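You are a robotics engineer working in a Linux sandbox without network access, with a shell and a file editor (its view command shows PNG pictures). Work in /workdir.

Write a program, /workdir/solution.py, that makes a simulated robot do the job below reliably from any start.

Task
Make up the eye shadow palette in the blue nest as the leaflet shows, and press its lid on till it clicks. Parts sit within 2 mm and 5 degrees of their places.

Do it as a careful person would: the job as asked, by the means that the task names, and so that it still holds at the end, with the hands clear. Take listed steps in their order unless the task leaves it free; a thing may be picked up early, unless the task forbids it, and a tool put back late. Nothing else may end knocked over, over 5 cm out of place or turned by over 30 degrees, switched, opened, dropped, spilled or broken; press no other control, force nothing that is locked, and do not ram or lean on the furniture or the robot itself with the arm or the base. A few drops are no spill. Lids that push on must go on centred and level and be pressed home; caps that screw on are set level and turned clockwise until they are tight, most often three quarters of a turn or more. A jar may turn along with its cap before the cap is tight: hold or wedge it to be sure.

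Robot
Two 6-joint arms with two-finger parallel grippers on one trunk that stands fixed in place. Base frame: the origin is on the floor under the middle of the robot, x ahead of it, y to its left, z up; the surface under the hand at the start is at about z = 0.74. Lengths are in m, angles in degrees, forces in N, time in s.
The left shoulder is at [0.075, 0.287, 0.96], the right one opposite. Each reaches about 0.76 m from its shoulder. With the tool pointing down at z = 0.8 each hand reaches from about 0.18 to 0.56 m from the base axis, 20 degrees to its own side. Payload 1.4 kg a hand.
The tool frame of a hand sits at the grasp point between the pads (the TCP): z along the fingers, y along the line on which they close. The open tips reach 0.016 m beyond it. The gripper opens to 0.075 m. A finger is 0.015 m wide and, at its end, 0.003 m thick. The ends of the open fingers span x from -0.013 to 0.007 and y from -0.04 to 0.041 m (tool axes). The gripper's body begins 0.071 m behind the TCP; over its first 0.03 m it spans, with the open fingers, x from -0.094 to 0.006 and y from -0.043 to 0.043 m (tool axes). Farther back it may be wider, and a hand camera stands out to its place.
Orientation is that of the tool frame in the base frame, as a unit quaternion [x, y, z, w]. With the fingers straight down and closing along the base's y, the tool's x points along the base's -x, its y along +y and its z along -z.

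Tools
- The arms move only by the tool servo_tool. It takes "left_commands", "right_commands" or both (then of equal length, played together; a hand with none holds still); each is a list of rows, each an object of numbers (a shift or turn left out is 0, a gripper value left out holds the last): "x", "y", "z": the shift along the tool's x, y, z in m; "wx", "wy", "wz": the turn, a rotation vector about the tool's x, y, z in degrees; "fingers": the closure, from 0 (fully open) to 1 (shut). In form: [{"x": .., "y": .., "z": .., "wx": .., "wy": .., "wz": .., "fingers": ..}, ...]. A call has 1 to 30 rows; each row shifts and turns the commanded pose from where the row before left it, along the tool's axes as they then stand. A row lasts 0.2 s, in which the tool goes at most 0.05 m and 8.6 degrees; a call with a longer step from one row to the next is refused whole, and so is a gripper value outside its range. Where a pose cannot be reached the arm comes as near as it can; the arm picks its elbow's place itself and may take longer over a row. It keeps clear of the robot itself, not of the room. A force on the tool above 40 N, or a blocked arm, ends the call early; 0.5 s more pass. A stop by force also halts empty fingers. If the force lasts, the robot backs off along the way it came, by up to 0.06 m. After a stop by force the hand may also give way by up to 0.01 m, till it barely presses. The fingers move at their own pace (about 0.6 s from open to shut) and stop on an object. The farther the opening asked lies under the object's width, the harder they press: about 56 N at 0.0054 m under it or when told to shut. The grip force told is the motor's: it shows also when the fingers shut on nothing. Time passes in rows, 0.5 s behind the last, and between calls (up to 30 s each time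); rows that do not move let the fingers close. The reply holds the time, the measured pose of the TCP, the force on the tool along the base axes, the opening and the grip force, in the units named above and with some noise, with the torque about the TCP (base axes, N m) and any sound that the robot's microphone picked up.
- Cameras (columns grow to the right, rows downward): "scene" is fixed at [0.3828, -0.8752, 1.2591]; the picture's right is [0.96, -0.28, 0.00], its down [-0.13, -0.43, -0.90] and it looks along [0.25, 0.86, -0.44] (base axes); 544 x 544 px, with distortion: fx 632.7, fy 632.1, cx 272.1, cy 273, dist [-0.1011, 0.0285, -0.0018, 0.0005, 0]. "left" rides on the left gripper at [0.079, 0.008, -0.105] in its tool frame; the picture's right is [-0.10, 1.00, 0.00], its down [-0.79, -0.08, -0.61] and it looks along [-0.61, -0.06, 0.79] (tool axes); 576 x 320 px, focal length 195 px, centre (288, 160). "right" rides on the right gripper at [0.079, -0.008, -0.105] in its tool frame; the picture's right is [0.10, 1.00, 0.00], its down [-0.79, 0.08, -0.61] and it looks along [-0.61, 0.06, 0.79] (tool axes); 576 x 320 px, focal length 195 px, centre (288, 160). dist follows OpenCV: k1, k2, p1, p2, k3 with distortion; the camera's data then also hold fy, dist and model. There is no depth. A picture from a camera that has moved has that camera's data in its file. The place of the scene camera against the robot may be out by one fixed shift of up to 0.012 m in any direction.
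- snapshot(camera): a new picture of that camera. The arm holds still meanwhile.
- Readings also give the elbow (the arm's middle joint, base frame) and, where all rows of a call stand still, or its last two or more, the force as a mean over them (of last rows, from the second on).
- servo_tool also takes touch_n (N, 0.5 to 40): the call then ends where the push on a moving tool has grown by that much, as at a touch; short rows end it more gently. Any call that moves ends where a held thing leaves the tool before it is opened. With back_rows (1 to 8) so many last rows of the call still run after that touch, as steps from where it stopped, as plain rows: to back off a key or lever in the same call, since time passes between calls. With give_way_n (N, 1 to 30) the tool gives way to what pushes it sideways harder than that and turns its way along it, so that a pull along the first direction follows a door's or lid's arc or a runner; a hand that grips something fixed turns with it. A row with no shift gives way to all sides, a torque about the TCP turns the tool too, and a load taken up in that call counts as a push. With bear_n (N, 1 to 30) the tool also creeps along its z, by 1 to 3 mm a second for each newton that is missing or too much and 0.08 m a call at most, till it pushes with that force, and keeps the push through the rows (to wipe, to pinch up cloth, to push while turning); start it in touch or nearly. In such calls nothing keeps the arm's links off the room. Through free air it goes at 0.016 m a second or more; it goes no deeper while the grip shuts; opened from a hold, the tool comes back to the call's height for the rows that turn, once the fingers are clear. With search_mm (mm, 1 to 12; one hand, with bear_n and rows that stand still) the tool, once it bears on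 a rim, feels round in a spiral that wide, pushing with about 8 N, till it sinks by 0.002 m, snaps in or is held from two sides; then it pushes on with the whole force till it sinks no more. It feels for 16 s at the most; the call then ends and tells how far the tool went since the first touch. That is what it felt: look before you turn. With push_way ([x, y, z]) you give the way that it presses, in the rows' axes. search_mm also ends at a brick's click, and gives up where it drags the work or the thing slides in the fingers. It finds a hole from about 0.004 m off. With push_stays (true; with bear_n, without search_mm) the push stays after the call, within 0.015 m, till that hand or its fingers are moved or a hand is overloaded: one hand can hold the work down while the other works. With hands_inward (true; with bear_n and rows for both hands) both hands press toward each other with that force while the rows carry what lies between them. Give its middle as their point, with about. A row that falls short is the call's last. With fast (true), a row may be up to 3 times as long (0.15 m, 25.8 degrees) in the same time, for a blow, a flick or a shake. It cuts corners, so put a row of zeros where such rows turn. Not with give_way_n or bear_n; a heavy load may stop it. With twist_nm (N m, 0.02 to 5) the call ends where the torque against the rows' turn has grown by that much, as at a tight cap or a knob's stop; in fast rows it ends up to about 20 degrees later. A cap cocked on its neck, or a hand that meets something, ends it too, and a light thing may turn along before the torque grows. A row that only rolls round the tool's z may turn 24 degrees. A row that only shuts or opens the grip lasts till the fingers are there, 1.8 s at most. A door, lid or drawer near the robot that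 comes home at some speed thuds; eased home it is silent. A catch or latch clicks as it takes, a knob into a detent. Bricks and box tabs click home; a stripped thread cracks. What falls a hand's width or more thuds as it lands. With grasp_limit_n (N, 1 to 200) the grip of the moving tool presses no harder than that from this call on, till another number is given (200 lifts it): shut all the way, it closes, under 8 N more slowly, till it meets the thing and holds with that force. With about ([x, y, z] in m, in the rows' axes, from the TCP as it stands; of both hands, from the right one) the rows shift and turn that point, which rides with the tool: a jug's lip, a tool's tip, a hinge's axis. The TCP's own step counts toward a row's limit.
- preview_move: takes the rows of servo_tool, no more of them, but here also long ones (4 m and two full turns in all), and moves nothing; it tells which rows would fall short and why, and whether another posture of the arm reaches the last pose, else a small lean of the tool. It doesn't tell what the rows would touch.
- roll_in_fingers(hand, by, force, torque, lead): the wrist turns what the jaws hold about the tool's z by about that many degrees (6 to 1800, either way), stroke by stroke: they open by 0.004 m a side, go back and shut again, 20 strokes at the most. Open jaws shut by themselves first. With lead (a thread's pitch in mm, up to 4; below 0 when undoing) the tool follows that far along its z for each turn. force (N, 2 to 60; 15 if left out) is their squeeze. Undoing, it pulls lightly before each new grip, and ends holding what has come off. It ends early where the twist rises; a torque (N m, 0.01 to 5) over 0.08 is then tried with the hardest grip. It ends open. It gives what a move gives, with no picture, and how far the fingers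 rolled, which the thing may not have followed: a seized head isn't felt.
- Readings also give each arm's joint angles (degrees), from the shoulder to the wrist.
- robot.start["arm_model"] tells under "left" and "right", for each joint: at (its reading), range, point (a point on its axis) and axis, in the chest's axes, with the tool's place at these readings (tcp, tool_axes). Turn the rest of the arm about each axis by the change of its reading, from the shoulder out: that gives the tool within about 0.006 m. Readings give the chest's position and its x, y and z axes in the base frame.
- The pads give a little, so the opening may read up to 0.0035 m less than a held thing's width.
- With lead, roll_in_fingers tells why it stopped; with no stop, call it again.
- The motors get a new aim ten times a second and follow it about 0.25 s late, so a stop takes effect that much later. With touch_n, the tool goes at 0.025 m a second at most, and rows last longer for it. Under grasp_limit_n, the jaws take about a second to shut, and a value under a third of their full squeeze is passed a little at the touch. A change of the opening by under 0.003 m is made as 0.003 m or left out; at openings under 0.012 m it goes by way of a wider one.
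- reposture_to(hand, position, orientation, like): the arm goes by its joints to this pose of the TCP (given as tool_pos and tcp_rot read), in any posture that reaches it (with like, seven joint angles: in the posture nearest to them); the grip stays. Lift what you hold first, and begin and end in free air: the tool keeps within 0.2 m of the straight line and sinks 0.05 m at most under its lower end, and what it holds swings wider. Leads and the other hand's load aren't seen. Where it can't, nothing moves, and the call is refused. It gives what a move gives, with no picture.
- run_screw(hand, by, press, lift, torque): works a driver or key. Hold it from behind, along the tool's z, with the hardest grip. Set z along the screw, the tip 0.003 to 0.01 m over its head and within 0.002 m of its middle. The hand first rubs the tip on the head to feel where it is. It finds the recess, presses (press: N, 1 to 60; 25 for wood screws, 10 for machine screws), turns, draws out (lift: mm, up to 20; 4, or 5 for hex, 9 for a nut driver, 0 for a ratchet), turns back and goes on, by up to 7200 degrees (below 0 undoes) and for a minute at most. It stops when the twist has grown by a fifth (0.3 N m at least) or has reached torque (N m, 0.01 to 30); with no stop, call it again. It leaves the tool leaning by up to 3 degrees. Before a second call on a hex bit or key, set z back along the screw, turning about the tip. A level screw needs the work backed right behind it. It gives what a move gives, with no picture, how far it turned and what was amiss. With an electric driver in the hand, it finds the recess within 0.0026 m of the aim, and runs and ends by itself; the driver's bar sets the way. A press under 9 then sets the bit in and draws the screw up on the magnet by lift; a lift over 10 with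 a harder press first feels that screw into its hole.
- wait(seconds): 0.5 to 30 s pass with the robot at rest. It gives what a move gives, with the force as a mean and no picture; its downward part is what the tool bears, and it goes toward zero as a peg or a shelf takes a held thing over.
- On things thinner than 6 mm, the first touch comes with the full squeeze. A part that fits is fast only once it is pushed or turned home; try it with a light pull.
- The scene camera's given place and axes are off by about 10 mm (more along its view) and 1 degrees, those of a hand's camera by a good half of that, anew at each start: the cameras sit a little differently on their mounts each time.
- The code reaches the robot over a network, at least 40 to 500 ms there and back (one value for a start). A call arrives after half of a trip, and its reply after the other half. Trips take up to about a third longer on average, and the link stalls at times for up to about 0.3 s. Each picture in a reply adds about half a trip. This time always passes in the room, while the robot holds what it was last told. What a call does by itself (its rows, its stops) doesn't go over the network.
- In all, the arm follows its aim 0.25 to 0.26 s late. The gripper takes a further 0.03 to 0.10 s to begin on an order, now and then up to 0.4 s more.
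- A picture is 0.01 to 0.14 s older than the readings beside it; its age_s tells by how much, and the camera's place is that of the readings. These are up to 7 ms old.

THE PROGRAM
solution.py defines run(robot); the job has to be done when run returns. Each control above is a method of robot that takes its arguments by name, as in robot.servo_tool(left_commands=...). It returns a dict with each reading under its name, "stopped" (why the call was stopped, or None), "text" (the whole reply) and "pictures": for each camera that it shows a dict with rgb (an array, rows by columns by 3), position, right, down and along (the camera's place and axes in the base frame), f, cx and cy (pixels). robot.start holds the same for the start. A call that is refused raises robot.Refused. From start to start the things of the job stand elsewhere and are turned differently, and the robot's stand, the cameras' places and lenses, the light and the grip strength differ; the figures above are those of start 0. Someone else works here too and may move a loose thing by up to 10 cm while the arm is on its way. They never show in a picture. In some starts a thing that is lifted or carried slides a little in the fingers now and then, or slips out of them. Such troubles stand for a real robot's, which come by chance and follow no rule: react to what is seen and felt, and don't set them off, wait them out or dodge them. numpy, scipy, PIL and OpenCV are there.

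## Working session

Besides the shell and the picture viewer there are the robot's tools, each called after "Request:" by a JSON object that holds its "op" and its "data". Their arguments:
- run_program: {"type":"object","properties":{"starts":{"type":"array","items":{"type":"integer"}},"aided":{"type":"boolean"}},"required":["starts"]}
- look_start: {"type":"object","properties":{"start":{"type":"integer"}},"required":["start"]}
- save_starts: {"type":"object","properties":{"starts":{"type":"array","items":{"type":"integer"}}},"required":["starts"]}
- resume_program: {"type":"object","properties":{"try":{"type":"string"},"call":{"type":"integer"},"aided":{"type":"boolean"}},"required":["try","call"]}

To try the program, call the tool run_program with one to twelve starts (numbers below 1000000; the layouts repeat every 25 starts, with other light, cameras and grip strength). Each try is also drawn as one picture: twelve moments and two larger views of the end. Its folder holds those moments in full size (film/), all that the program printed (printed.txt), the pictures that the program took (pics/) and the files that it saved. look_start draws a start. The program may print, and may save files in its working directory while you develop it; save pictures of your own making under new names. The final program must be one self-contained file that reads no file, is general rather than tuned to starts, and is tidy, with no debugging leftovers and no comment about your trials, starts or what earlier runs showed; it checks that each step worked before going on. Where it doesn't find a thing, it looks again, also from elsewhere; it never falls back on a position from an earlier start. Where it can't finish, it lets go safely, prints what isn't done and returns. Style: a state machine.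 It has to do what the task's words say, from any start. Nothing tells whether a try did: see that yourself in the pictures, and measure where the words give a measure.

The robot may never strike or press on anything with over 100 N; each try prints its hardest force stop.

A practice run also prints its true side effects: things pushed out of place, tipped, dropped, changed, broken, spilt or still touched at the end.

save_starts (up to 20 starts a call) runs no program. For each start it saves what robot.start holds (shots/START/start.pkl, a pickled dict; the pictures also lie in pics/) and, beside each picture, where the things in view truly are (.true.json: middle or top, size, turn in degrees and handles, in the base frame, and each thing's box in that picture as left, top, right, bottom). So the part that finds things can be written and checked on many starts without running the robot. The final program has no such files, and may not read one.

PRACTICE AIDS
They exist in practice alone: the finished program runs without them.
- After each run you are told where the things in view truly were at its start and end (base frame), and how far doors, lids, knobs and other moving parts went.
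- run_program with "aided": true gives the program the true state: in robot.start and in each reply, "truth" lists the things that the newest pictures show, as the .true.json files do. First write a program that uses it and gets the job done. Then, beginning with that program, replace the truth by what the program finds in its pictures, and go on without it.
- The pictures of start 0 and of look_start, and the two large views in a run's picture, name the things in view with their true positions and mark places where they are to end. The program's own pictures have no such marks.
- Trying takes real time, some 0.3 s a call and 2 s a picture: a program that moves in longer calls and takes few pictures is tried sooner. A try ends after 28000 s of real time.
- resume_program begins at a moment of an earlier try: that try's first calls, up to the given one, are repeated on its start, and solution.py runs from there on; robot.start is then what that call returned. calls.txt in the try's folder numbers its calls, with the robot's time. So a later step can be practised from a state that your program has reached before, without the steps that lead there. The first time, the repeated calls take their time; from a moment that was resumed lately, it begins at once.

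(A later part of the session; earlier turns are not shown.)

Request:
{"op": "resume_program", "data": {"try": "015_start3", "call": 186, "aided": true}}

```text
start 3: the program ran to its end; ended at 305 s after 24 calls; force stops 0; side effects: none; picture: runs/020_start3/film.png
truly, at the start (base frame, m): palette nest middle [0.439, -0.026, 0.748], turned 49.0 degrees; palette case middle [0.413, 0.27, 0.757], turned -70.0 degrees; palette insert middle [0.496, 0.3, 0.757], turned -70.0 degrees; eye shadow pan middle [0.619, -0.268, 0.756], turned -93.0 degrees; eye shadow pan middle [0.616, -0.336, 0.756], turned -93.0 degrees; eye shadow pan middle [0.613, -0.403, 0.756], turned -93.0 degrees; eye shadow pan middle [0.54, -0.264, 0.756], turned -93.0 degrees; eye shadow pan middle [0.536, -0.332, 0.756], turned -93.0 degrees; eye shadow pan middle [0.533, -0.4, 0.756], turned -93.0 degrees; shadow applicator middle [0.451, -0.328, 0.756], turned -93.0 degrees; palette lid middle [0.579, 0.331, 0.757], turned -70.0 degrees; yellow t-shirt middle [0.31, -0.686, 0.775], its own corners (two of the hem, then the upper outer ends) [[0.305, -0.767, 0.742], [0.287, -0.691, 0.741], [0.408, -0.67, 0.741], [0.237, -0.747, 0.743]], the middle of its top edge [0.362, -0.594, 0.742], 17% lying open; first palette tray middle [0.496, 0.3, 0.75], turned -70.0 degrees; second palette tray middle [0.531, -0.332, 0.746], turned -93.0 degrees
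truly, at the end (base frame, m): palette nest middle [0.439, -0.026, 0.748], turned 49.0 degrees; palette case middle [0.433, -0.021, 0.757], turned -131.0 degrees; palette insert middle [0.434, -0.021, 0.761], turned 49.0 degrees; eye shadow pan middle [0.619, -0.268, 0.756], turned -93.0 degrees; eye shadow pan middle [0.385, -0.066, 0.765], turned -131.0 degrees; eye shadow pan middle [0.613, -0.403, 0.756], turned -93.0 degrees; eye shadow pan middle [0.404, -0.046, 0.765], turned -131.0 degrees; eye shadow pan middle [0.536, -0.332, 0.756], turned -93.0 degrees; eye shadow pan middle [0.533, -0.4, 0.756], turned -93.0 degrees; shadow applicator middle [0.451, -0.328, 0.756], turned -93.0 degrees; palette lid middle [0.579, 0.331, 0.757], turned -70.0 degrees; second palette tray middle [0.531, -0.332, 0.746], turned -93.0 degrees; palette leaflet middle [0.808, -0.404, 0.873], turned -90.0 degrees; first palette tray middle [0.496, 0.3, 0.75], turned -70.0 degrees; first tester stand tray middle [0.46, -0.626, 0.551], turned -90.0 degrees; lipstick tester middle [0.56, -0.7, 0.588], turned -90.0 degrees
w 276.7 [0.5311, -0.4036, 0.7767] 0.0381 0.0 [0.7, 0.1, -0.2]
(31, 200) 278.1 [0.5295, -0.4035, 0.7771] 0.031 0.1 [0.3, -0.3, 0.1]
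(27.5, 200) 279.3 [0.5296, -0.4034, 0.7772] 0.0279 0.2 [0.6, -0.3, -0.2]
(24, 200) 280.9 [0.53, -0.403, 0.7783] 0.0251 15.7 [1.2, 0.3, 0.0]
[([0.531, -0.4, 0.757], -93.0, 0)]
(31, 200) 282.4 [0.5298, -0.4034, 0.778] 0.031 0.0 [0.4, -0.2, 0.4]
(23, 200) 284.0 [0.5299, -0.4033, 0.7781] 0.0251 21.0 [1.1, -0.1, 0.2]
[([0.531, -0.4, 0.757], -93.0, 0)]
(31, 200) 285.3 [0.5299, -0.4035, 0.7782] 0.031 0.0 [1.2, 0.1, 0.1]
(21, 200) 286.9 [0.5298, -0.4036, 0.7779] 0.0249 45.2 [1.1, 0.1, 0.3]
[([0.532, -0.4, 0.757], -93.0, 0)]
(31, 200) 288.4 [0.5298, -0.4035, 0.7779] 0.0308 0.1 [0.3, 0.3, -0.1]
(0, 10) 291.0 [0.531, -0.4043, 0.781] 0.0 41.2 [-0.2, 0.6, -0.9]
[([0.532, -0.4, 0.756], -93.0, 0)]
(31, 200) 292.7 [0.5309, -0.4044, 0.7808] 0.031 0.0 [0.0, 0.6, -0.7]
(0, 18) 295.9 [0.5308, -0.4045, 0.7799] 0.0 26.0 [-0.4, 0.9, -0.1]
[([0.532, -0.4, 0.756], -93.0, 0)]
(31, 200) 297.4 [0.531, -0.4042, 0.7799] 0.031 0.1 [-0.1, 0.1, 0.3]
(0, 25) 300.0 [0.5321, -0.4044, 0.7821] 0.0 7.1 [1.0, -1.0, 0.0]
[([0.532, -0.4, 0.756], -93.0, 0)]
(31, 200) 301.5 [0.5306, -0.4043, 0.7802] 0.031 0.1 [0.2, -0.2, 0.5]
(0, 50) 303.3 [0.5309, -0.4048, 0.7805] 0.0 2.8 [-0.3, -0.4, -0.9]
[([0.533, -0.4, 0.756], -93.0, 0)]
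(31, 200) 304.8 [0.5309, -0.4045, 0.7805] 0.031 0.1 [-0.3, -0.2, -0.2]
```

```bash
cd /workdir; wc -l src/*.py dev/tail.py; cat dev/build.sh; cat src/j_job.py
```

```text
  114 src/a_geometry.py
   64 src/b_arm_model.py
  159 src/c_fit.py
  154 src/d_models.py
  111 src/e_world.py
  132 src/f_arm.py
   77 src/g_find.py
   82 src/h_plan.py
  108 src/i_sight.py
  285 src/j_job.py
   35 dev/tail.py
 1321 total
#!/bin/bash
# build.sh [final]  : concatenates src into solution.py (with dev tail unless final)
cd /workdir
if [ "$1" = final ]; then cat src/*.py | grep -v -e 'TRACE(' -e '# DEV' | python dev/strip.py > solution.py
else (cat src/*.py; echo "STATES_='search approach grasp bring put_aside inspect press finish check give_up'.split()"; cat dev/tail.py; [ -n "$1" ] && cat "$1") > solution.py; fi
python -c "import ast;ast.parse(open('solution.py').read())"

# ---------------------------------------------------------------- the job

SQUEEZE = 25.0
DETOUR_COST = 14.0
LOOKOUTS = [(x, y) for x in (300, 430, 560) for y in (-360, -180, 0, 180, 360)]
NUDGED = spread(0.5, 0.5, 0, 0, 0, 0.3)


class Job:
    """The state machine. Each state does one step, checks it and returns the next state."""

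    def __init__(self, robot):
        self.robot, self.world = robot, World()
        self.sight = Sight(self.world)
        self.arms = {side: Arm(robot, self.world, side) for side in SIDE}
        self.done, self.tries = [], collections.Counter()
        self.whereabouts = {name: (430, 0) if name == "nest" else (520, 320 if kind.length > 100 else -320) for name, kind in KINDS.items()}
        self.part = self.wanted = self.plan = self.arm = None
        self.direct, self.turn, self.lead = True, 0, np.zeros(3)

    def count_try(self, what, limit):
        self.tries[self.part, what] += 1
        if self.tries[self.part, what] > limit:
            raise Stuck(f"too many tries to {what} the {self.part}")

    def take_over(self, arm):
        """Parks the other hand, so that this one has the table to itself."""
        for other in self.arms.values():
            park = flat(270, SIDE[other.side] * 380, 950, 0) @ DOWN
            if other is not arm and norm((other.tool - park)[:3, 3]) > 60:
                other.travel(park, step=45)
        self.arm = arm

    def look_at(self, points, nearest):
        """Moves the loaded hand, or else the better placed one, to see the points; tells whether it could."""
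        arms = [arm for arm in self.arms.values() if arm.load] or self.arms.values()
        options = [(*vantage(arm, points, nearest), arm) for arm in arms]
        cost, tool, arm = min(options, key=lambda o: o[0] + 8 * (o[2] is not self.arm) - SIDE[o[2].side] * points[:, 1].mean() / 15)
        if tool is not None:
            self.take_over(arm)
            arm.travel(tool, opening=None if arm.load else WIDEST)
        return tool is not None and (arm.calibrated or arm.calibrate(arm.look()))

    def missing(self, name):
        """Gives up what is known of a thing's place, and goes on to look for it."""
        if self.world.knows(name):
            self.whereabouts[name] = self.world.pose(name)[:2, 3]
        self.sight.lose(name)
        self.wanted = name
        return self.search

    def dropped(self):
        arm = self.arm
        print(f"The {self.part} left the fingers.")
        self.whereabouts[self.part], arm.load = arm.tool[:2, 3], None
        arm.set_fingers(WIDEST)
        return self.choose

    def over_seat(self, height):
        """The tool pose that holds the part's foot this high over the rim of its seat."""
        x, y, yaw = self.lead
        seat = levelled(self.world.seat(self.part)) @ flat(x, y, KINDS[self.part].sink + height, yaw)
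        return seat @ rz(self.turn) @ inv(self.arm.load.T)

    def off_seat(self):
        """The held part's pose in the frame of its seat."""
        return inv(self.world.seat(self.part)) @ self.arm.tool @ self.arm.load.T @ rz(-self.turn)

    def watch(self):
        """Looks at the held part and the nest; gives the state that deals with it if either is gone."""
        seen = self.sight.observe(self.arm, ["nest"] + self.done)[1]
        if self.part not in seen and not self.arm.grips(self.plan.grip.span):
            return self.dropped()
        return None if "nest" in seen else self.missing("nest")

    # ------------------------------------------------------------ states

    def choose(self):
        """Picks the next part, and the hand and grip that carry it to its seat or to a place for a new grip."""
        world = self.world
        self.part = part = next((name for name in PARTS if name not in self.done), None)
        if part is None:
            return self.press
        for name in ("nest", part):
            if not world.knows(name):
                return self.missing(name)
        self.count_try("reach", 10)
        arms = self.arms.values()
        seats = [levelled(world.seat(part)) @ rz(turn) for turn in KINDS[part].turns]
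        picks = holds(arms, part, levelled(world.pose(part)))
        self.plan, self.direct = best_carry([pick for pick in picks if abs(pick.grip.cant) <= 6], seats), True
        if self.plan.cost > DETOUR_COST:
            placings = sorted((plan for seat in seats for plan in holds(arms, part, seat)), key=lambda plan: plan.cost)
            detour = best_detour(picks, placings, self.free_spots())
            if detour.cost + DETOUR_COST < self.plan.cost:
                self.plan, self.direct = detour, False
        if self.plan is NO_PLAN:
            return self.missing(part)
        print("  plan", self.plan.arm.side, round(self.plan.cost), self.direct, self.plan.grip.key)  # DEV
        return self.approach

    def free_spots(self):
        """Poses on the bare table at which the part can be put down."""
        world, kind = self.world, KINDS[self.part]
        nest = inv(world.pose("nest"))
        spots = []
        for x, y in itertools.product((240, 280), (-300, -220, -140, 0, 140, 220, 300)):
            beside_nest = norm(np.maximum(np.abs(carry(nest, (x, y, TABLE))[:2]) - (110, 55), 0))
            if beside_nest > kind.length / 2 + 45:
                spots += [flat(x, y, TABLE + kind.height, yaw) for yaw in range(0, 360, 30)]
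        return spots

    def search(self):
        """Looks for the wanted thing from one place after another, and closer at what is like it."""
        name, world, sight = self.wanted, self.world, self.sight
        self.count_try("find what is needed for", 12)
        start, kind, tried = self.whereabouts[name], KINDS[name], []
        for x, y in [start] + sorted(LOOKOUTS, key=lambda spot: norm(np.subtract(spot, start)))[1:]:
            if not self.look_at(rectangle(200, 200, x, y, 760), 290):
                continue
            for place in self.take_stock(name)[:2]:
                if world.knows(name) or any(norm((place - other)[:2, 3]) < 15 for other in tried):
                    continue
                tried.append(place)
                if self.look_at(carry(place, rectangle(kind.length + 40, kind.width + 40)), 170):
                    self.take_stock(name)
            if world.knows(name):
                return self.bring if self.arm.load else self.choose
        raise Stuck(f"the {name} is nowhere to be seen")

    def take_stock(self, wanted):
        """Enters the unknown things that the hand now sees; gives the places that look like the wanted one."""
        view, _ = self.sight.observe(self.arm)
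        held = self.arm.load and self.arm.load.name
        unknown = [name for name in KINDS if name not in self.world.poses and name != held]
        return {name: self.sight.discover(self.arm, view, name) for name in unknown}[wanted]

    def at_part(self, height):
        return shift(z=height) @ levelled(self.world.pose(self.part)) @ self.plan.grip.tool

    def approach(self):
        """Lowers the open fingers round the part, by sight."""
        part, arm = self.part, self.plan.arm
        self.take_over(arm)
        if not arm.calibrated and not self.look_at(carry(self.world.pose(part), KINDS[part].corners), 250):
            return self.missing(part)
        arm.travel(self.at_part(42), opening=min(self.plan.grip.span + 12, WIDEST))
        for height in (18, 8):
            if part not in self.sight.observe(arm)[1]:
                return self.missing(part)
            arm.go(self.at_part(height), dither=height < 10)
        return self.feel if KINDS[part].thin and part not in self.world.nested else self.centre

    def feel(self):
        """Lowers the fingertips onto the floor beside a thin part, to know how deep they will grip it."""
        part, arm = self.part, self.arm
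        if part not in self.sight.observe(arm)[1]:
            return self.missing(part)
        depth = 21 if self.world.pose(part)[2, 3] > KINDS[part].stand - 5 else 12
        for target in (self.at_part(-depth - more) for more in (0, 6, 12)):
            arm.go(target, step=4, touch=True)
            if arm.lowest_tip(arm.tool) > arm.lowest_tip(target) + 5:
                self.sight.felt_floor(arm, part)
                break
        arm.go(self.at_part(0), step=5, dither=True)
        return self.centre

    def centre(self):
        """Corrects the open fingers' place until they stand evenly round the part, at the right depth."""
        arm = self.arm
        for patience in np.arange(1, 2.5, 0.15):
            if self.part not in self.sight.observe(arm)[1]:
                return self.missing(self.part)
            target = self.at_part(0)
            error = gap(target @ TIP, arm.tool @ TIP)
            rise = (arm.tool @ TIP - target @ TIP)[2, 3]
            print("  off", error, round(rise, 1))  # DEV
            if abs(error[0]) < 2 * patience and abs(error[1]) < 1.3 * patience and abs(rise) < 0.8 * patience:
                return self.grasp
            arm.go(target, dither=True, opening=min(self.plan.grip.span + 8, WIDEST))
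        arm.go(self.at_part(30))
        return self.choose

    def grasp(self):
        """Shuts the fingers, checks the grip's width and depth, and lifts the part straight up."""
        arm, part, span = self.arm, self.part, self.plan.grip.span
        self.count_try("grip", 12)
        before = arm.tool  # DEV
        arm.set_fingers(0, grasp_limit_n=SQUEEZE)
        print("  width", arm.opening, arm.reply[arm.side + "_grasp_force"], "moved", (arm.tool - before)[:3, 3])  # DEV
        if not arm.grips(span):
            arm.set_fingers(span + 12)
            arm.go(shift(z=30) @ arm.tool)
            return self.missing(part)
        arm.go(shift(z=-5) @ arm.tool, touch=True)
        rise = (arm.tool @ TIP - self.at_part(0) @ TIP)[2, 3]
        print("  rise", round(rise, 1))  # DEV
        if abs(rise) > (1.3 if KINDS[part].thin else 2.0):
            arm.go(self.at_part(0), opening=span + 8, dither=True)
            return self.centre
        lying = inv(arm.tool) @ self.world.pose(part)
        lying[1, 3] = 0
        self.sight.lose(part)
        arm.load = Load(part, lying)
        arm.go(shift(z=12) @ arm.tool, shift(z=30) @ arm.tool)
        if part not in self.sight.observe(arm, [])[1] and not arm.grips(span):
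            return self.dropped()
        print("  in hand", gap(lying, arm.load.T))  # DEV
        return self.bring if self.direct else self.put_aside

    def put_aside(self):
        """Sets the part down on the table, to be taken anew."""
        arm, kind = self.arm, KINDS[self.part]
        spot = min(self.free_spots(), key=lambda T: strain(arm, T @ inv(arm.load.T)) + norm((T - self.plan.goal)[:3]) / 10)
        arm.travel(shift(z=30) @ spot @ inv(arm.load.T), step=22)
        if self.part not in self.sight.observe(arm)[1] and not arm.grips(self.plan.grip.span):
            return self.dropped()
        tool = spot @ inv(arm.load.T)
        arm.go(shift(z=max(TABLE - arm.lowest_tip(tool), 0) - 5) @ tool, step=5, touch=True)
        self.world.put(self.part, spot @ shift(*gap(spot, arm.tool @ arm.load.T)[:2]), spread(3, 3, 1, 1, 1, 3))
        self.let_go(12)
        return self.choose

    def let_go(self, wider):
        arm = self.arm
        arm.set_fingers(arm.opening + wider)
        arm.load = None
        arm.go(shift(z=10) @ arm.tool, shift(z=35) @ arm.tool)

    def bring(self):
        """Carries the part over its seat."""
        arm, kind = self.arm, KINDS[self.part]
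        costs = {turn: strain(arm, self.world.seat(self.part) @ rz(turn) @ inv(arm.load.T)) for turn in kind.turns}
        self.turn, self.lead = min(costs, key=costs.get), np.zeros(3)
        if costs[self.turn] == np.inf and leeway(arm.joints(self.over_seat(0))) < 1:
            return self.put_aside
        arm.travel(self.over_seat(26), step=22)
        trouble = self.watch()
        if trouble:
            return trouble
        arm.go(self.over_seat(8), step=4, dither=True)
        return self.watch() or self.insert

    def insert(self):
        """Lowers the part into its seat; if it stays on the rim, corrects the aim for another try."""
        arm, kind = self.arm, KINDS[self.part]
        self.count_try("seat", 20)
        arm.land(self.over_seat(7), self.over_seat(3), self.over_seat(-kind.sink - 5))
        self.world.loosen("nest", NUDGED)
        trouble = self.watch()
        if trouble:
            return trouble
        off = self.off_seat()
        print("  down ", to_vector(off), carry(off, kind.corners[:4])[:, 2], arm.reply[arm.side + "_force"], self.lead)  # DEV
        stop = max(0, kind.sink - kind.height + (arm.tool @ arm.load.T)[2, 3] - arm.lowest_tip(arm.tool))
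        if carry(off, kind.corners[:4])[:, 2].max() < (kind.sink + stop) / 2 + 0.3:
            return self.release
        self.lead = np.clip(self.lead - 0.65 * np.array([off[0, 3], off[1, 3], yaw_of(off)]), -3, 3)
        return self.insert

    def release(self):
        """Lets go of the seated part and looks at how it lies."""
        world, part = self.world, self.part
        self.let_go(4)
        world.put(part, world.seat(part), spread(1, 1, 1.5, 3, 3, 2), nested=True)
        self.sight.observe(self.arm)
        print("  lies ", gap(world.seat(part), world.pose(part)))  # DEV
        if not KINDS[part].thin:
            world.lay_level(part, (inv(world.pose("nest")) @ world.seat(part))[2, 3], 0.1)
        self.done.append(part)
        return self.choose

    def press(self):
        return None


def run(robot):
    job = Job(robot)
    state = job.choose
    try:
        while state:
            state = state()
    except Stuck as reason:
        print("Not done:", reason)
```

```bash
cd /workdir; cat src/a_geometry.py src/d_models.py src/f_arm.py
```

```text
import collections
import functools
import itertools

import cv2
import numpy as np
from scipy.spatial.transform import Rotation

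# ---------------------------------------------------------------- poses (4 x 4; mm and degrees)


def pose(at=(0, 0, 0), turn=None):
    T = np.eye(4)
    T[:3, 3] = at
    if turn is not None:
        T[:3, :3] = turn
    return T


def shift(x=0.0, y=0.0, z=0.0):
    return pose((x, y, z))


def _turn(i, j, degrees):
    c, s = np.cos(np.radians(degrees)), np.sin(np.radians(degrees))
    T = np.eye(4)
    T[i, i], T[i, j], T[j, i], T[j, j] = c, -s, s, c
    return T


def rx(degrees):
    return _turn(1, 2, degrees)


def ry(degrees):
    return _turn(2, 0, degrees)


def rz(degrees):
    return _turn(0, 1, degrees)


def inv(T):
    return pose(-T[:3, :3].T @ T[:3, 3], T[:3, :3].T)


def carry(T, points):
    return np.asarray(points, float) @ T[:3, :3].T + T[:3, 3]


def from_vector(v):
    """Pose of a shift v[:3] and a rotation vector v[3:]."""
    return pose(v[:3], Rotation.from_rotvec(np.radians(v[3:])).as_matrix())


def to_vector(T):
    return np.r_[T[:3, 3], np.degrees(Rotation.from_matrix(T[:3, :3]).as_rotvec())]


def gap(A, B):
    """Where B lies in A's frame, as a vector."""
    return to_vector(inv(A) @ B)


def yaw_of(T):
    return np.degrees(np.arctan2(T[1, 0], T[0, 0]))


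def tilt_of(T):
    return np.degrees(np.arccos(np.clip(T[2, 2], -1, 1)))


def flat(x, y, z, yaw):
    return shift(x, y, z) @ rz(yaw)


def levelled(T):
    return flat(*T[:3, 3], yaw_of(T))


def wrap(degrees, period=360.0):
    return (degrees + period / 2) % period - period / 2


def norm(v):
    return float(np.linalg.norm(v))


def spread(*sigmas):
    return np.diag(np.square(np.asarray(sigmas, float)))


def transfer(T):
    """Maps a small motion of a frame to that of the frame at T within it."""
    R, (x, y, z) = T[:3, :3], np.radians(T[:3, 3])
    A = np.zeros((6, 6))
    A[:3, :3] = A[3:, 3:] = R.T
    A[:3, 3:] = -R.T @ np.array([[0, -z, y], [z, 0, -x], [-y, x, 0]])
    return A


def moved_spread(cov, T):
    A = transfer(T)
    return A @ cov @ A.T


def rectangle(w, h, x=0.0, y=0.0, z=0.0):
    return np.array([[x - w / 2, y - h / 2, z], [x + w / 2, y - h / 2, z],
                     [x + w / 2, y + h / 2, z], [x - w / 2, y + h / 2, z]])


def block(w, h, depth, x=0.0, y=0.0, z=0.0):
    return np.vstack([rectangle(w, h, x, y, z), rectangle(w, h, x, y, z - depth)])


# ---------------------------------------------------------------- what the things look like
# Every thing's frame sits in the middle of its top, with x along its length and z up.
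# A model gives the edges that show from a place of the eye in that frame.

BRIGHT = np.ones(3) / 3
BLUISH = np.array([-1.0, 0.0, 1.0])
SHADES = {"cream": (237, 221, 198), "pink": (229, 155, 169), "gold": (230, 172, 74),
          "brown": (149, 96, 69), "purple": (127, 88, 169), "green": (108, 172, 122)}
COLUMNS = {shade: 26.0 * (k - 2.5) for k, shade in enumerate(SHADES)}
POCKET_Y, STRIP_Y, WELL_Y, GROOVE_Y = 7.9, -38.7, 6.95, -15.65


def outline(corners, weights):
    """Edges round a polygon whose corners run anticlockwise; weights rise toward its inside."""
    return [(corners[k - 1], corners[k], weights) for k in range(len(corners))]


def faces_eye(a, b, eye):
    return (b[1] - a[1]) * (eye[0] - a[0]) - (b[0] - a[0]) * (eye[1] - a[1]) > 0


def far_edges(corners, eye, weights):
    return [e for e in outline(corners, weights) if not faces_eye(e[0], e[1], eye)]


def near_edges(corners, eye, weights):
    return [e for e in outline(corners, weights) if faces_eye(e[0], e[1], eye)]


def nest_model(eye):
    edges = far_edges(rectangle(220, 110), eye, BLUISH / 30) + near_edges(rectangle(220, 110), eye, BRIGHT / 14)
    edges += near_edges(rectangle(220, 110, z=-14.5), eye, BLUISH / 20)
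    edges += far_edges(rectangle(171.7, 57.7, y=POCKET_Y), eye, -BRIGHT / 14)
    edges += outline(rectangle(162.8, 21.45, y=STRIP_Y), np.array([0.6, 0.4, 0.0]) / 40)
    for shade, x in COLUMNS.items():
        step = np.array(SHADES[shade]) - 243.0
        edges += outline(rectangle(20.8, 15.85, x, STRIP_Y), 3.5 * step / (step @ step))
    return edges


def case_model(eye):
    edges = far_edges(rectangle(169.8, 55.7), eye, -BRIGHT / 25)
    if norm(eye) > 240:
        return edges + near_edges(rectangle(169.8, 55.7, z=-8.9), eye, -BRIGHT / 25) + far_edges(rectangle(164.2, 50.1), eye, -BRIGHT / 12)
    return edges + outline(rectangle(164.2, 50.1), -BRIGHT / 12)


def insert_model(eye):
    edges = outline(rectangle(162.55, 48.65), BRIGHT / 25)
    for recess in [(22.4, 27.3, x, WELL_Y) for x in COLUMNS.values()] + [(92.1, 9.5, 0, GROOVE_Y)]:
        edges += far_edges(rectangle(*recess), eye, -BRIGHT / 20)
    return edges


def lid_model(eye):
    return outline(rectangle(170, 55.8), -BLUISH / 30) + outline(rectangle(163.1, 48.9), BLUISH / 30)


def pan_model(shade):
    brightness = np.mean(SHADES[shade])
    tint = np.array(SHADES[shade]) - brightness
    bleed = (brightness - 150) / 80
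    top = rectangle(19.8 + bleed, 24.8 + bleed)
    weights = 2.5 * tint / (tint @ tint)
    return lambda eye: far_edges(top, eye, weights) + near_edges(top - (0, 0, 0.35), eye, weights)


def applicator_model(eye):
    edges = []
    for x0, x1, width, weights in ((-29.1, 29.1, 7.0, -BRIGHT / 25), (30, 41.3, 7.6, -BLUISH / 25), (-41.3, -30, 7.6, -BLUISH / 25)):
        for a, b in (((x0, -width / 2), (x1, -width / 2)), ((x1, width / 2), (x0, width / 2))):
            z = -4.85 if faces_eye(a, b, eye) else -0.8
            edges.append(((*a, z), (*b, z), weights))
    for end in (1, -1):
        z = -4.1 if end * eye[0] > 44.35 else -0.7
        edges.append(((end * 44.35, -end * 2.6, z), (end * 44.35, end * 2.6, z), -BLUISH / 25))
        edges.append(((end * 29.1, end * 3, -0.3), (end * 29.1, -end * 3, -0.3), -BLUISH / 25))
    return edges


def ramp(value, zero, one):
    return np.clip((value - zero) / (one - zero), 0, 1)


def warmth(rgb):
    return (rgb[..., 0] - rgb[..., 2]) / (rgb[..., 0] + rgb[..., 2] + 20)


def hue_chroma_level(rgb):
    x, y = rgb[..., 0] - (rgb[..., 1] + rgb[..., 2]) / 2, 0.866 * (rgb[..., 1] - rgb[..., 2])
    return np.degrees(np.arctan2(y, x)), np.log(np.hypot(x, y) + 1), np.log(np.abs(rgb.mean(-1)) + 1)


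def likeness_to(shade):
    def likeness(rgb):
        hue, chroma, level = (a - b for a, b in zip(hue_chroma_level(rgb), hue_chroma_level(np.array(SHADES[shade], float))))
        return np.exp(-0.5 * ((wrap(hue) / (15 if shade == "cream" else 10)) ** 2 + (chroma / 0.35) ** 2 + (level / 0.45) ** 2))
    return likeness


class Kind:
    """A kind of thing: its looks, where it is laid out, where it belongs and how it is taken.

    likeness tells from 0 to 1 how much a colour is like the thing's; stand is the height of its top as it is
    laid out; seat is its pose on its host, sink how deep it goes into the host, and bite how far the
    fingertips reach below its top.
    """

    def __init__(self, size, model, likeness, stand, host=None, seat=None, sink=0.0, bite=0.0, reversible=True):
        self.length, self.width, self.height = size
        self.model, self.likeness, self.stand = model, likeness, stand
        self.host, self.seat, self.sink, self.bite = host, seat, sink, bite
        self.turns = (0, 180) if reversible else (0,)
        self.corners = block(*size)
        self.small, self.thin = self.length < 30, self.height < 8


KINDS = {
    "nest": Kind((220, 110, 16), nest_model, lambda rgb: ramp(warmth(rgb), -0.15, -0.26), 756, reversible=False),
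    "case": Kind((170, 56, 10), case_model, lambda rgb: ramp(rgb.mean(-1), 110, 60), 762, "nest", shift(0, POCKET_Y, 6), 4, 5.3),
    "insert": Kind((162.6, 48.6, 10), insert_model, lambda rgb: ramp(rgb.mean(-1), 165, 225), 762, "case", shift(z=4.2), 5.8, 5.3, False),
    **{shade: Kind((21, 26, 7), pan_model(shade), likeness_to(shade), 760, "insert", shift(x, WELL_Y, 3.5), 3.5, 4.0)
       for shade, x in COLUMNS.items()},
    "applicator": Kind((89, 7, 7), applicator_model, lambda rgb: ramp(rgb.mean(-1), 120, 70), 759.7, "insert", shift(0, GROOVE_Y, 3.5), 3.5, 4.8),
    "lid": Kind((170, 56, 10.7), lid_model, lambda rgb: ramp(warmth(rgb), 0.06, 0.22), 762.7, "case", shift(z=10.7), 4.2, 5.5),
}
PARTS = list(KINDS)[1:]
TABLE, TRAY_FLOOR = 740.0, 744.0

# The hand: its camera, and the outline of a finger by which the camera's true place is found.
MOUNTS = {"left": shift(79.4, 7.9, -104.7) @ rz(95.61) @ rx(-37.74),
          "right": shift(79.4, -7.9, -104.7) @ rz(84.39) @ rx(-37.74)}
FINGER_BACK = np.array([(5.1, 2.66, 15.3), (5.3, 4.38, 5.0), (5.1, 6.65, -7.1), (5.6, 7.54, -13.15), (5.5, 14.29, -29.0), (5.6, 21.78, -47.0)])
FINGER_FACE = np.array([(3.0, 0.2, 15.1), (-6.3, 0.3, 15.3), (-10.95, 0.2, 9.1), (-18.0, 0.2, 1.25), (-32.0, 1.14, -14.15), (-44.0, 1.9, -27.65)])
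TIP = shift(z=15.8)
WIDEST = 75.0


def fingers_model(opening):
    edges = []
    for side in (1, -1):
        back, face = (p * (1, side, 1) + (0, side * opening / 2, 0) for p in (FINGER_BACK, FINGER_FACE))
        edges += [(a, b, side * BRIGHT / 25) for a, b in zip(back, back[1:])]
        edges += [(a, b, -side * BRIGHT / 25) for a, b in zip(face, face[1:])]
    return lambda eye: edges


def gripper_shapes(opening):
    """Convex pieces of the fingers and the gripper's body, in the tool's frame."""
    tip = [(5, 0, 16), (5, 2.7, 16), (-6.5, 0, 16), (5.5, 7.6, -13), (5, 0, -13), (-31, 0, -13)]
    root = [(5.5, 7.6, -13), (5, 0, -13), (-31, 0, -13), (5.5, 23, -49), (5.5, 27, -62), (5, 0, -62), (-70, 2, -58)]
    shapes = [np.array(piece) * (1, side, 1) + (0, side * opening / 2, 0) for side in (1, -1) for piece in (tip, root)]
    return shapes + [block(100, opening + 56, 40, x=-44, z=-68)]

# ---------------------------------------------------------------- moving an arm

DITHER = [{"wz": 0.3}] + [{"wz": -0.6}, {"wz": 0.6}] * 8 + [{"wz": -0.3}]
SIDESTEP = np.array([0.3, 0, 0, 0, 0.6, 0.6])
TRAVEL_HEIGHT = 797.0


class Stuck(Exception):
    """The job cannot go on."""


class Arm:
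    """Moves one hand to true poses, and takes its pictures."""

    def __init__(self, robot, world, side):
        self.robot, self.world, self.side = robot, world, side
        self.mount, self.balance = MOUNTS[side], np.ones(3)
        self.q = self.reply = self.opening = self.load = None
        self.calibrated = False
        self.read(robot.start)
        self.anchor()

    @property
    def tool(self):
        return self.world.tool(self.side, self.q)

    @property
    def camera(self):
        return self.tool @ self.mount

    def lowest_tip(self, tool):
        return carry(tool @ TIP, rectangle(11.5, self.opening + 3, x=-0.7))[:, 2].min()

    def note(self, T):
        q = joints_for(self.side, T)
        if self.q is not None:
            self.world.arm_moved(self.side, norm(q - self.q))
        self.q = q

    def read(self, reply):
        turn = Rotation.from_quat(reply[self.side + "_tcp_rot"]).as_matrix()
        self.note(pose(1000 * np.array(reply[self.side + "_tool_pos"]), turn))
        self.reply, self.opening = reply, 1000 * reply[self.side + "_gripper_width"]

    def anchor(self):
        """Takes the commanded pose to be where the arm stands."""
        self.command = self.aim = self.q
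        self.touching = False

    def send(self, rows, **options):
        """Plays rows; tells whether all of them ran."""
        for k in range(0, len(rows), 30):
            self.read(self.robot.servo_tool(**{self.side + "_commands": rows[k:k + 30]}, **options))
            if self.reply["stopped"]:
                self.anchor()
                return False
        return True

    def follow(self, path, step=30.0, opening=None, touch=False, dither=False, **options):
        """Goes through joint angles, making up for most of the last free move's error.

        touch says that the move may end on something; dither shakes the joints' friction out at its end.
        """
        lag, rows = self.command - self.aim + (0 if self.touching else 0.7 * (self.aim - self.q)), []
        for q in path:
            command = np.clip(q + lag, JOINT_LOW - 1, JOINT_HIGH + 1)
            move = gap(forward(self.side, self.command), forward(self.side, command))
            count = int(np.ceil(max(norm(move[:3]) / step, norm(move[3:]) / 7.5, 1)))
            poses = [forward(self.side, c) for c in np.linspace(self.command, command, count + 1)]
            for A, B in zip(poses, poses[1:]):
                row = gap(A, B) * (0.001, 0.001, 0.001, 1, 1, 1)
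                rows.append(dict(zip(("x", "y", "z", "wx", "wy", "wz"), row.tolist())))
            self.command = command
        if opening is not None:
            rows[0]["fingers"] = 1 - min(opening / WIDEST, 1)
        self.aim, self.touching = path[-1], touch
        return self.send(rows + DITHER * dither + [{}, {}], **options)

    def joints(self, target):
        return self.world.joints(self.side, target)

    def go(self, *targets, step=8.0, **options):
        """Short, straight moves."""
        return self.follow([np.clip(self.joints(T), JOINT_LOW, JOINT_HIGH) for T in targets], step, **options)

    def land(self, above, close, target):
        """Comes down slowly onto something, with every joint turning the same way each time."""
        path = [self.joints(above) + SIDESTEP, self.joints(close), self.joints(target)]
        return self.follow([np.clip(q, JOINT_LOW, JOINT_HIGH) for q in path], 2.5, touch=True)

    def travel(self, target, **options):
        """Goes up to a safe height, across, and down to the target."""
        def raised(T):
            return shift(z=max(0.0, TRAVEL_HEIGHT - (T @ TIP)[2, 3])) @ T

        move = gap(self.tool, target)
        if norm((target - self.tool)[:2, 3]) < 15 and norm(move[3:]) < 8:
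            return self.go(target, step=15, **options)
        up, over, end = (np.clip(self.joints(T), JOINT_LOW, JOINT_HIGH) for T in (raised(self.tool), raised(target), target))
        path = [up, up] if norm(up - self.q) > 0.3 else []
        path += sweep(self.side, up, over) + ([over, end] if norm(end - over) > 0.3 else [])
        return self.follow(path, **options)

    def set_fingers(self, opening, **options):
        return self.send([{"fingers": 1 - min(opening / WIDEST, 1)}, {}], **options)

    def grips(self, span):
        """Whether the shut fingers are held apart by something of about this width."""
        self.read(self.robot.wait(seconds=0.5))
        return span - 4 < self.opening < span + 3

    def look(self):
        picture = self.robot.snapshot(camera=self.side)["pictures"][self.side]
        axes = Rotation.from_matrix(np.array([picture["right"], picture["down"], picture["along"]]).T).as_matrix()
        self.note(pose(1000 * np.array(picture["position"]), axes) @ inv(MOUNTS[self.side]))
        view = View(picture, self.balance)
        view.hidden = view.cover([carry(inv(self.mount), shape) for shape in gripper_shapes(self.opening)])
        return view

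    def calibrate(self, view):
        """Finds the camera's place from the fingers' outline and its colour cast from the table."""
        guess = inv(MOUNTS[self.side])
        found = fit(view, fingers_model(self.opening), guess, moved_spread(spread(4, 4, 7, 0.4, 0.4, 0.4), guess), 0 * view.hidden)
        if not found.good(0.8, 60):
            return False
        self.mount = inv(found.T)
        colours, shown = from_above(view, self.camera, TABLE, view.hidden)
        plain = colours[shown & (np.abs(warmth(colours)) < 0.15)]
        table = np.median(plain[plain.sum(1) >= np.median(plain.sum(1))], axis=0)
        self.balance, self.calibrated = self.balance * 195 / table, True
        return True
```

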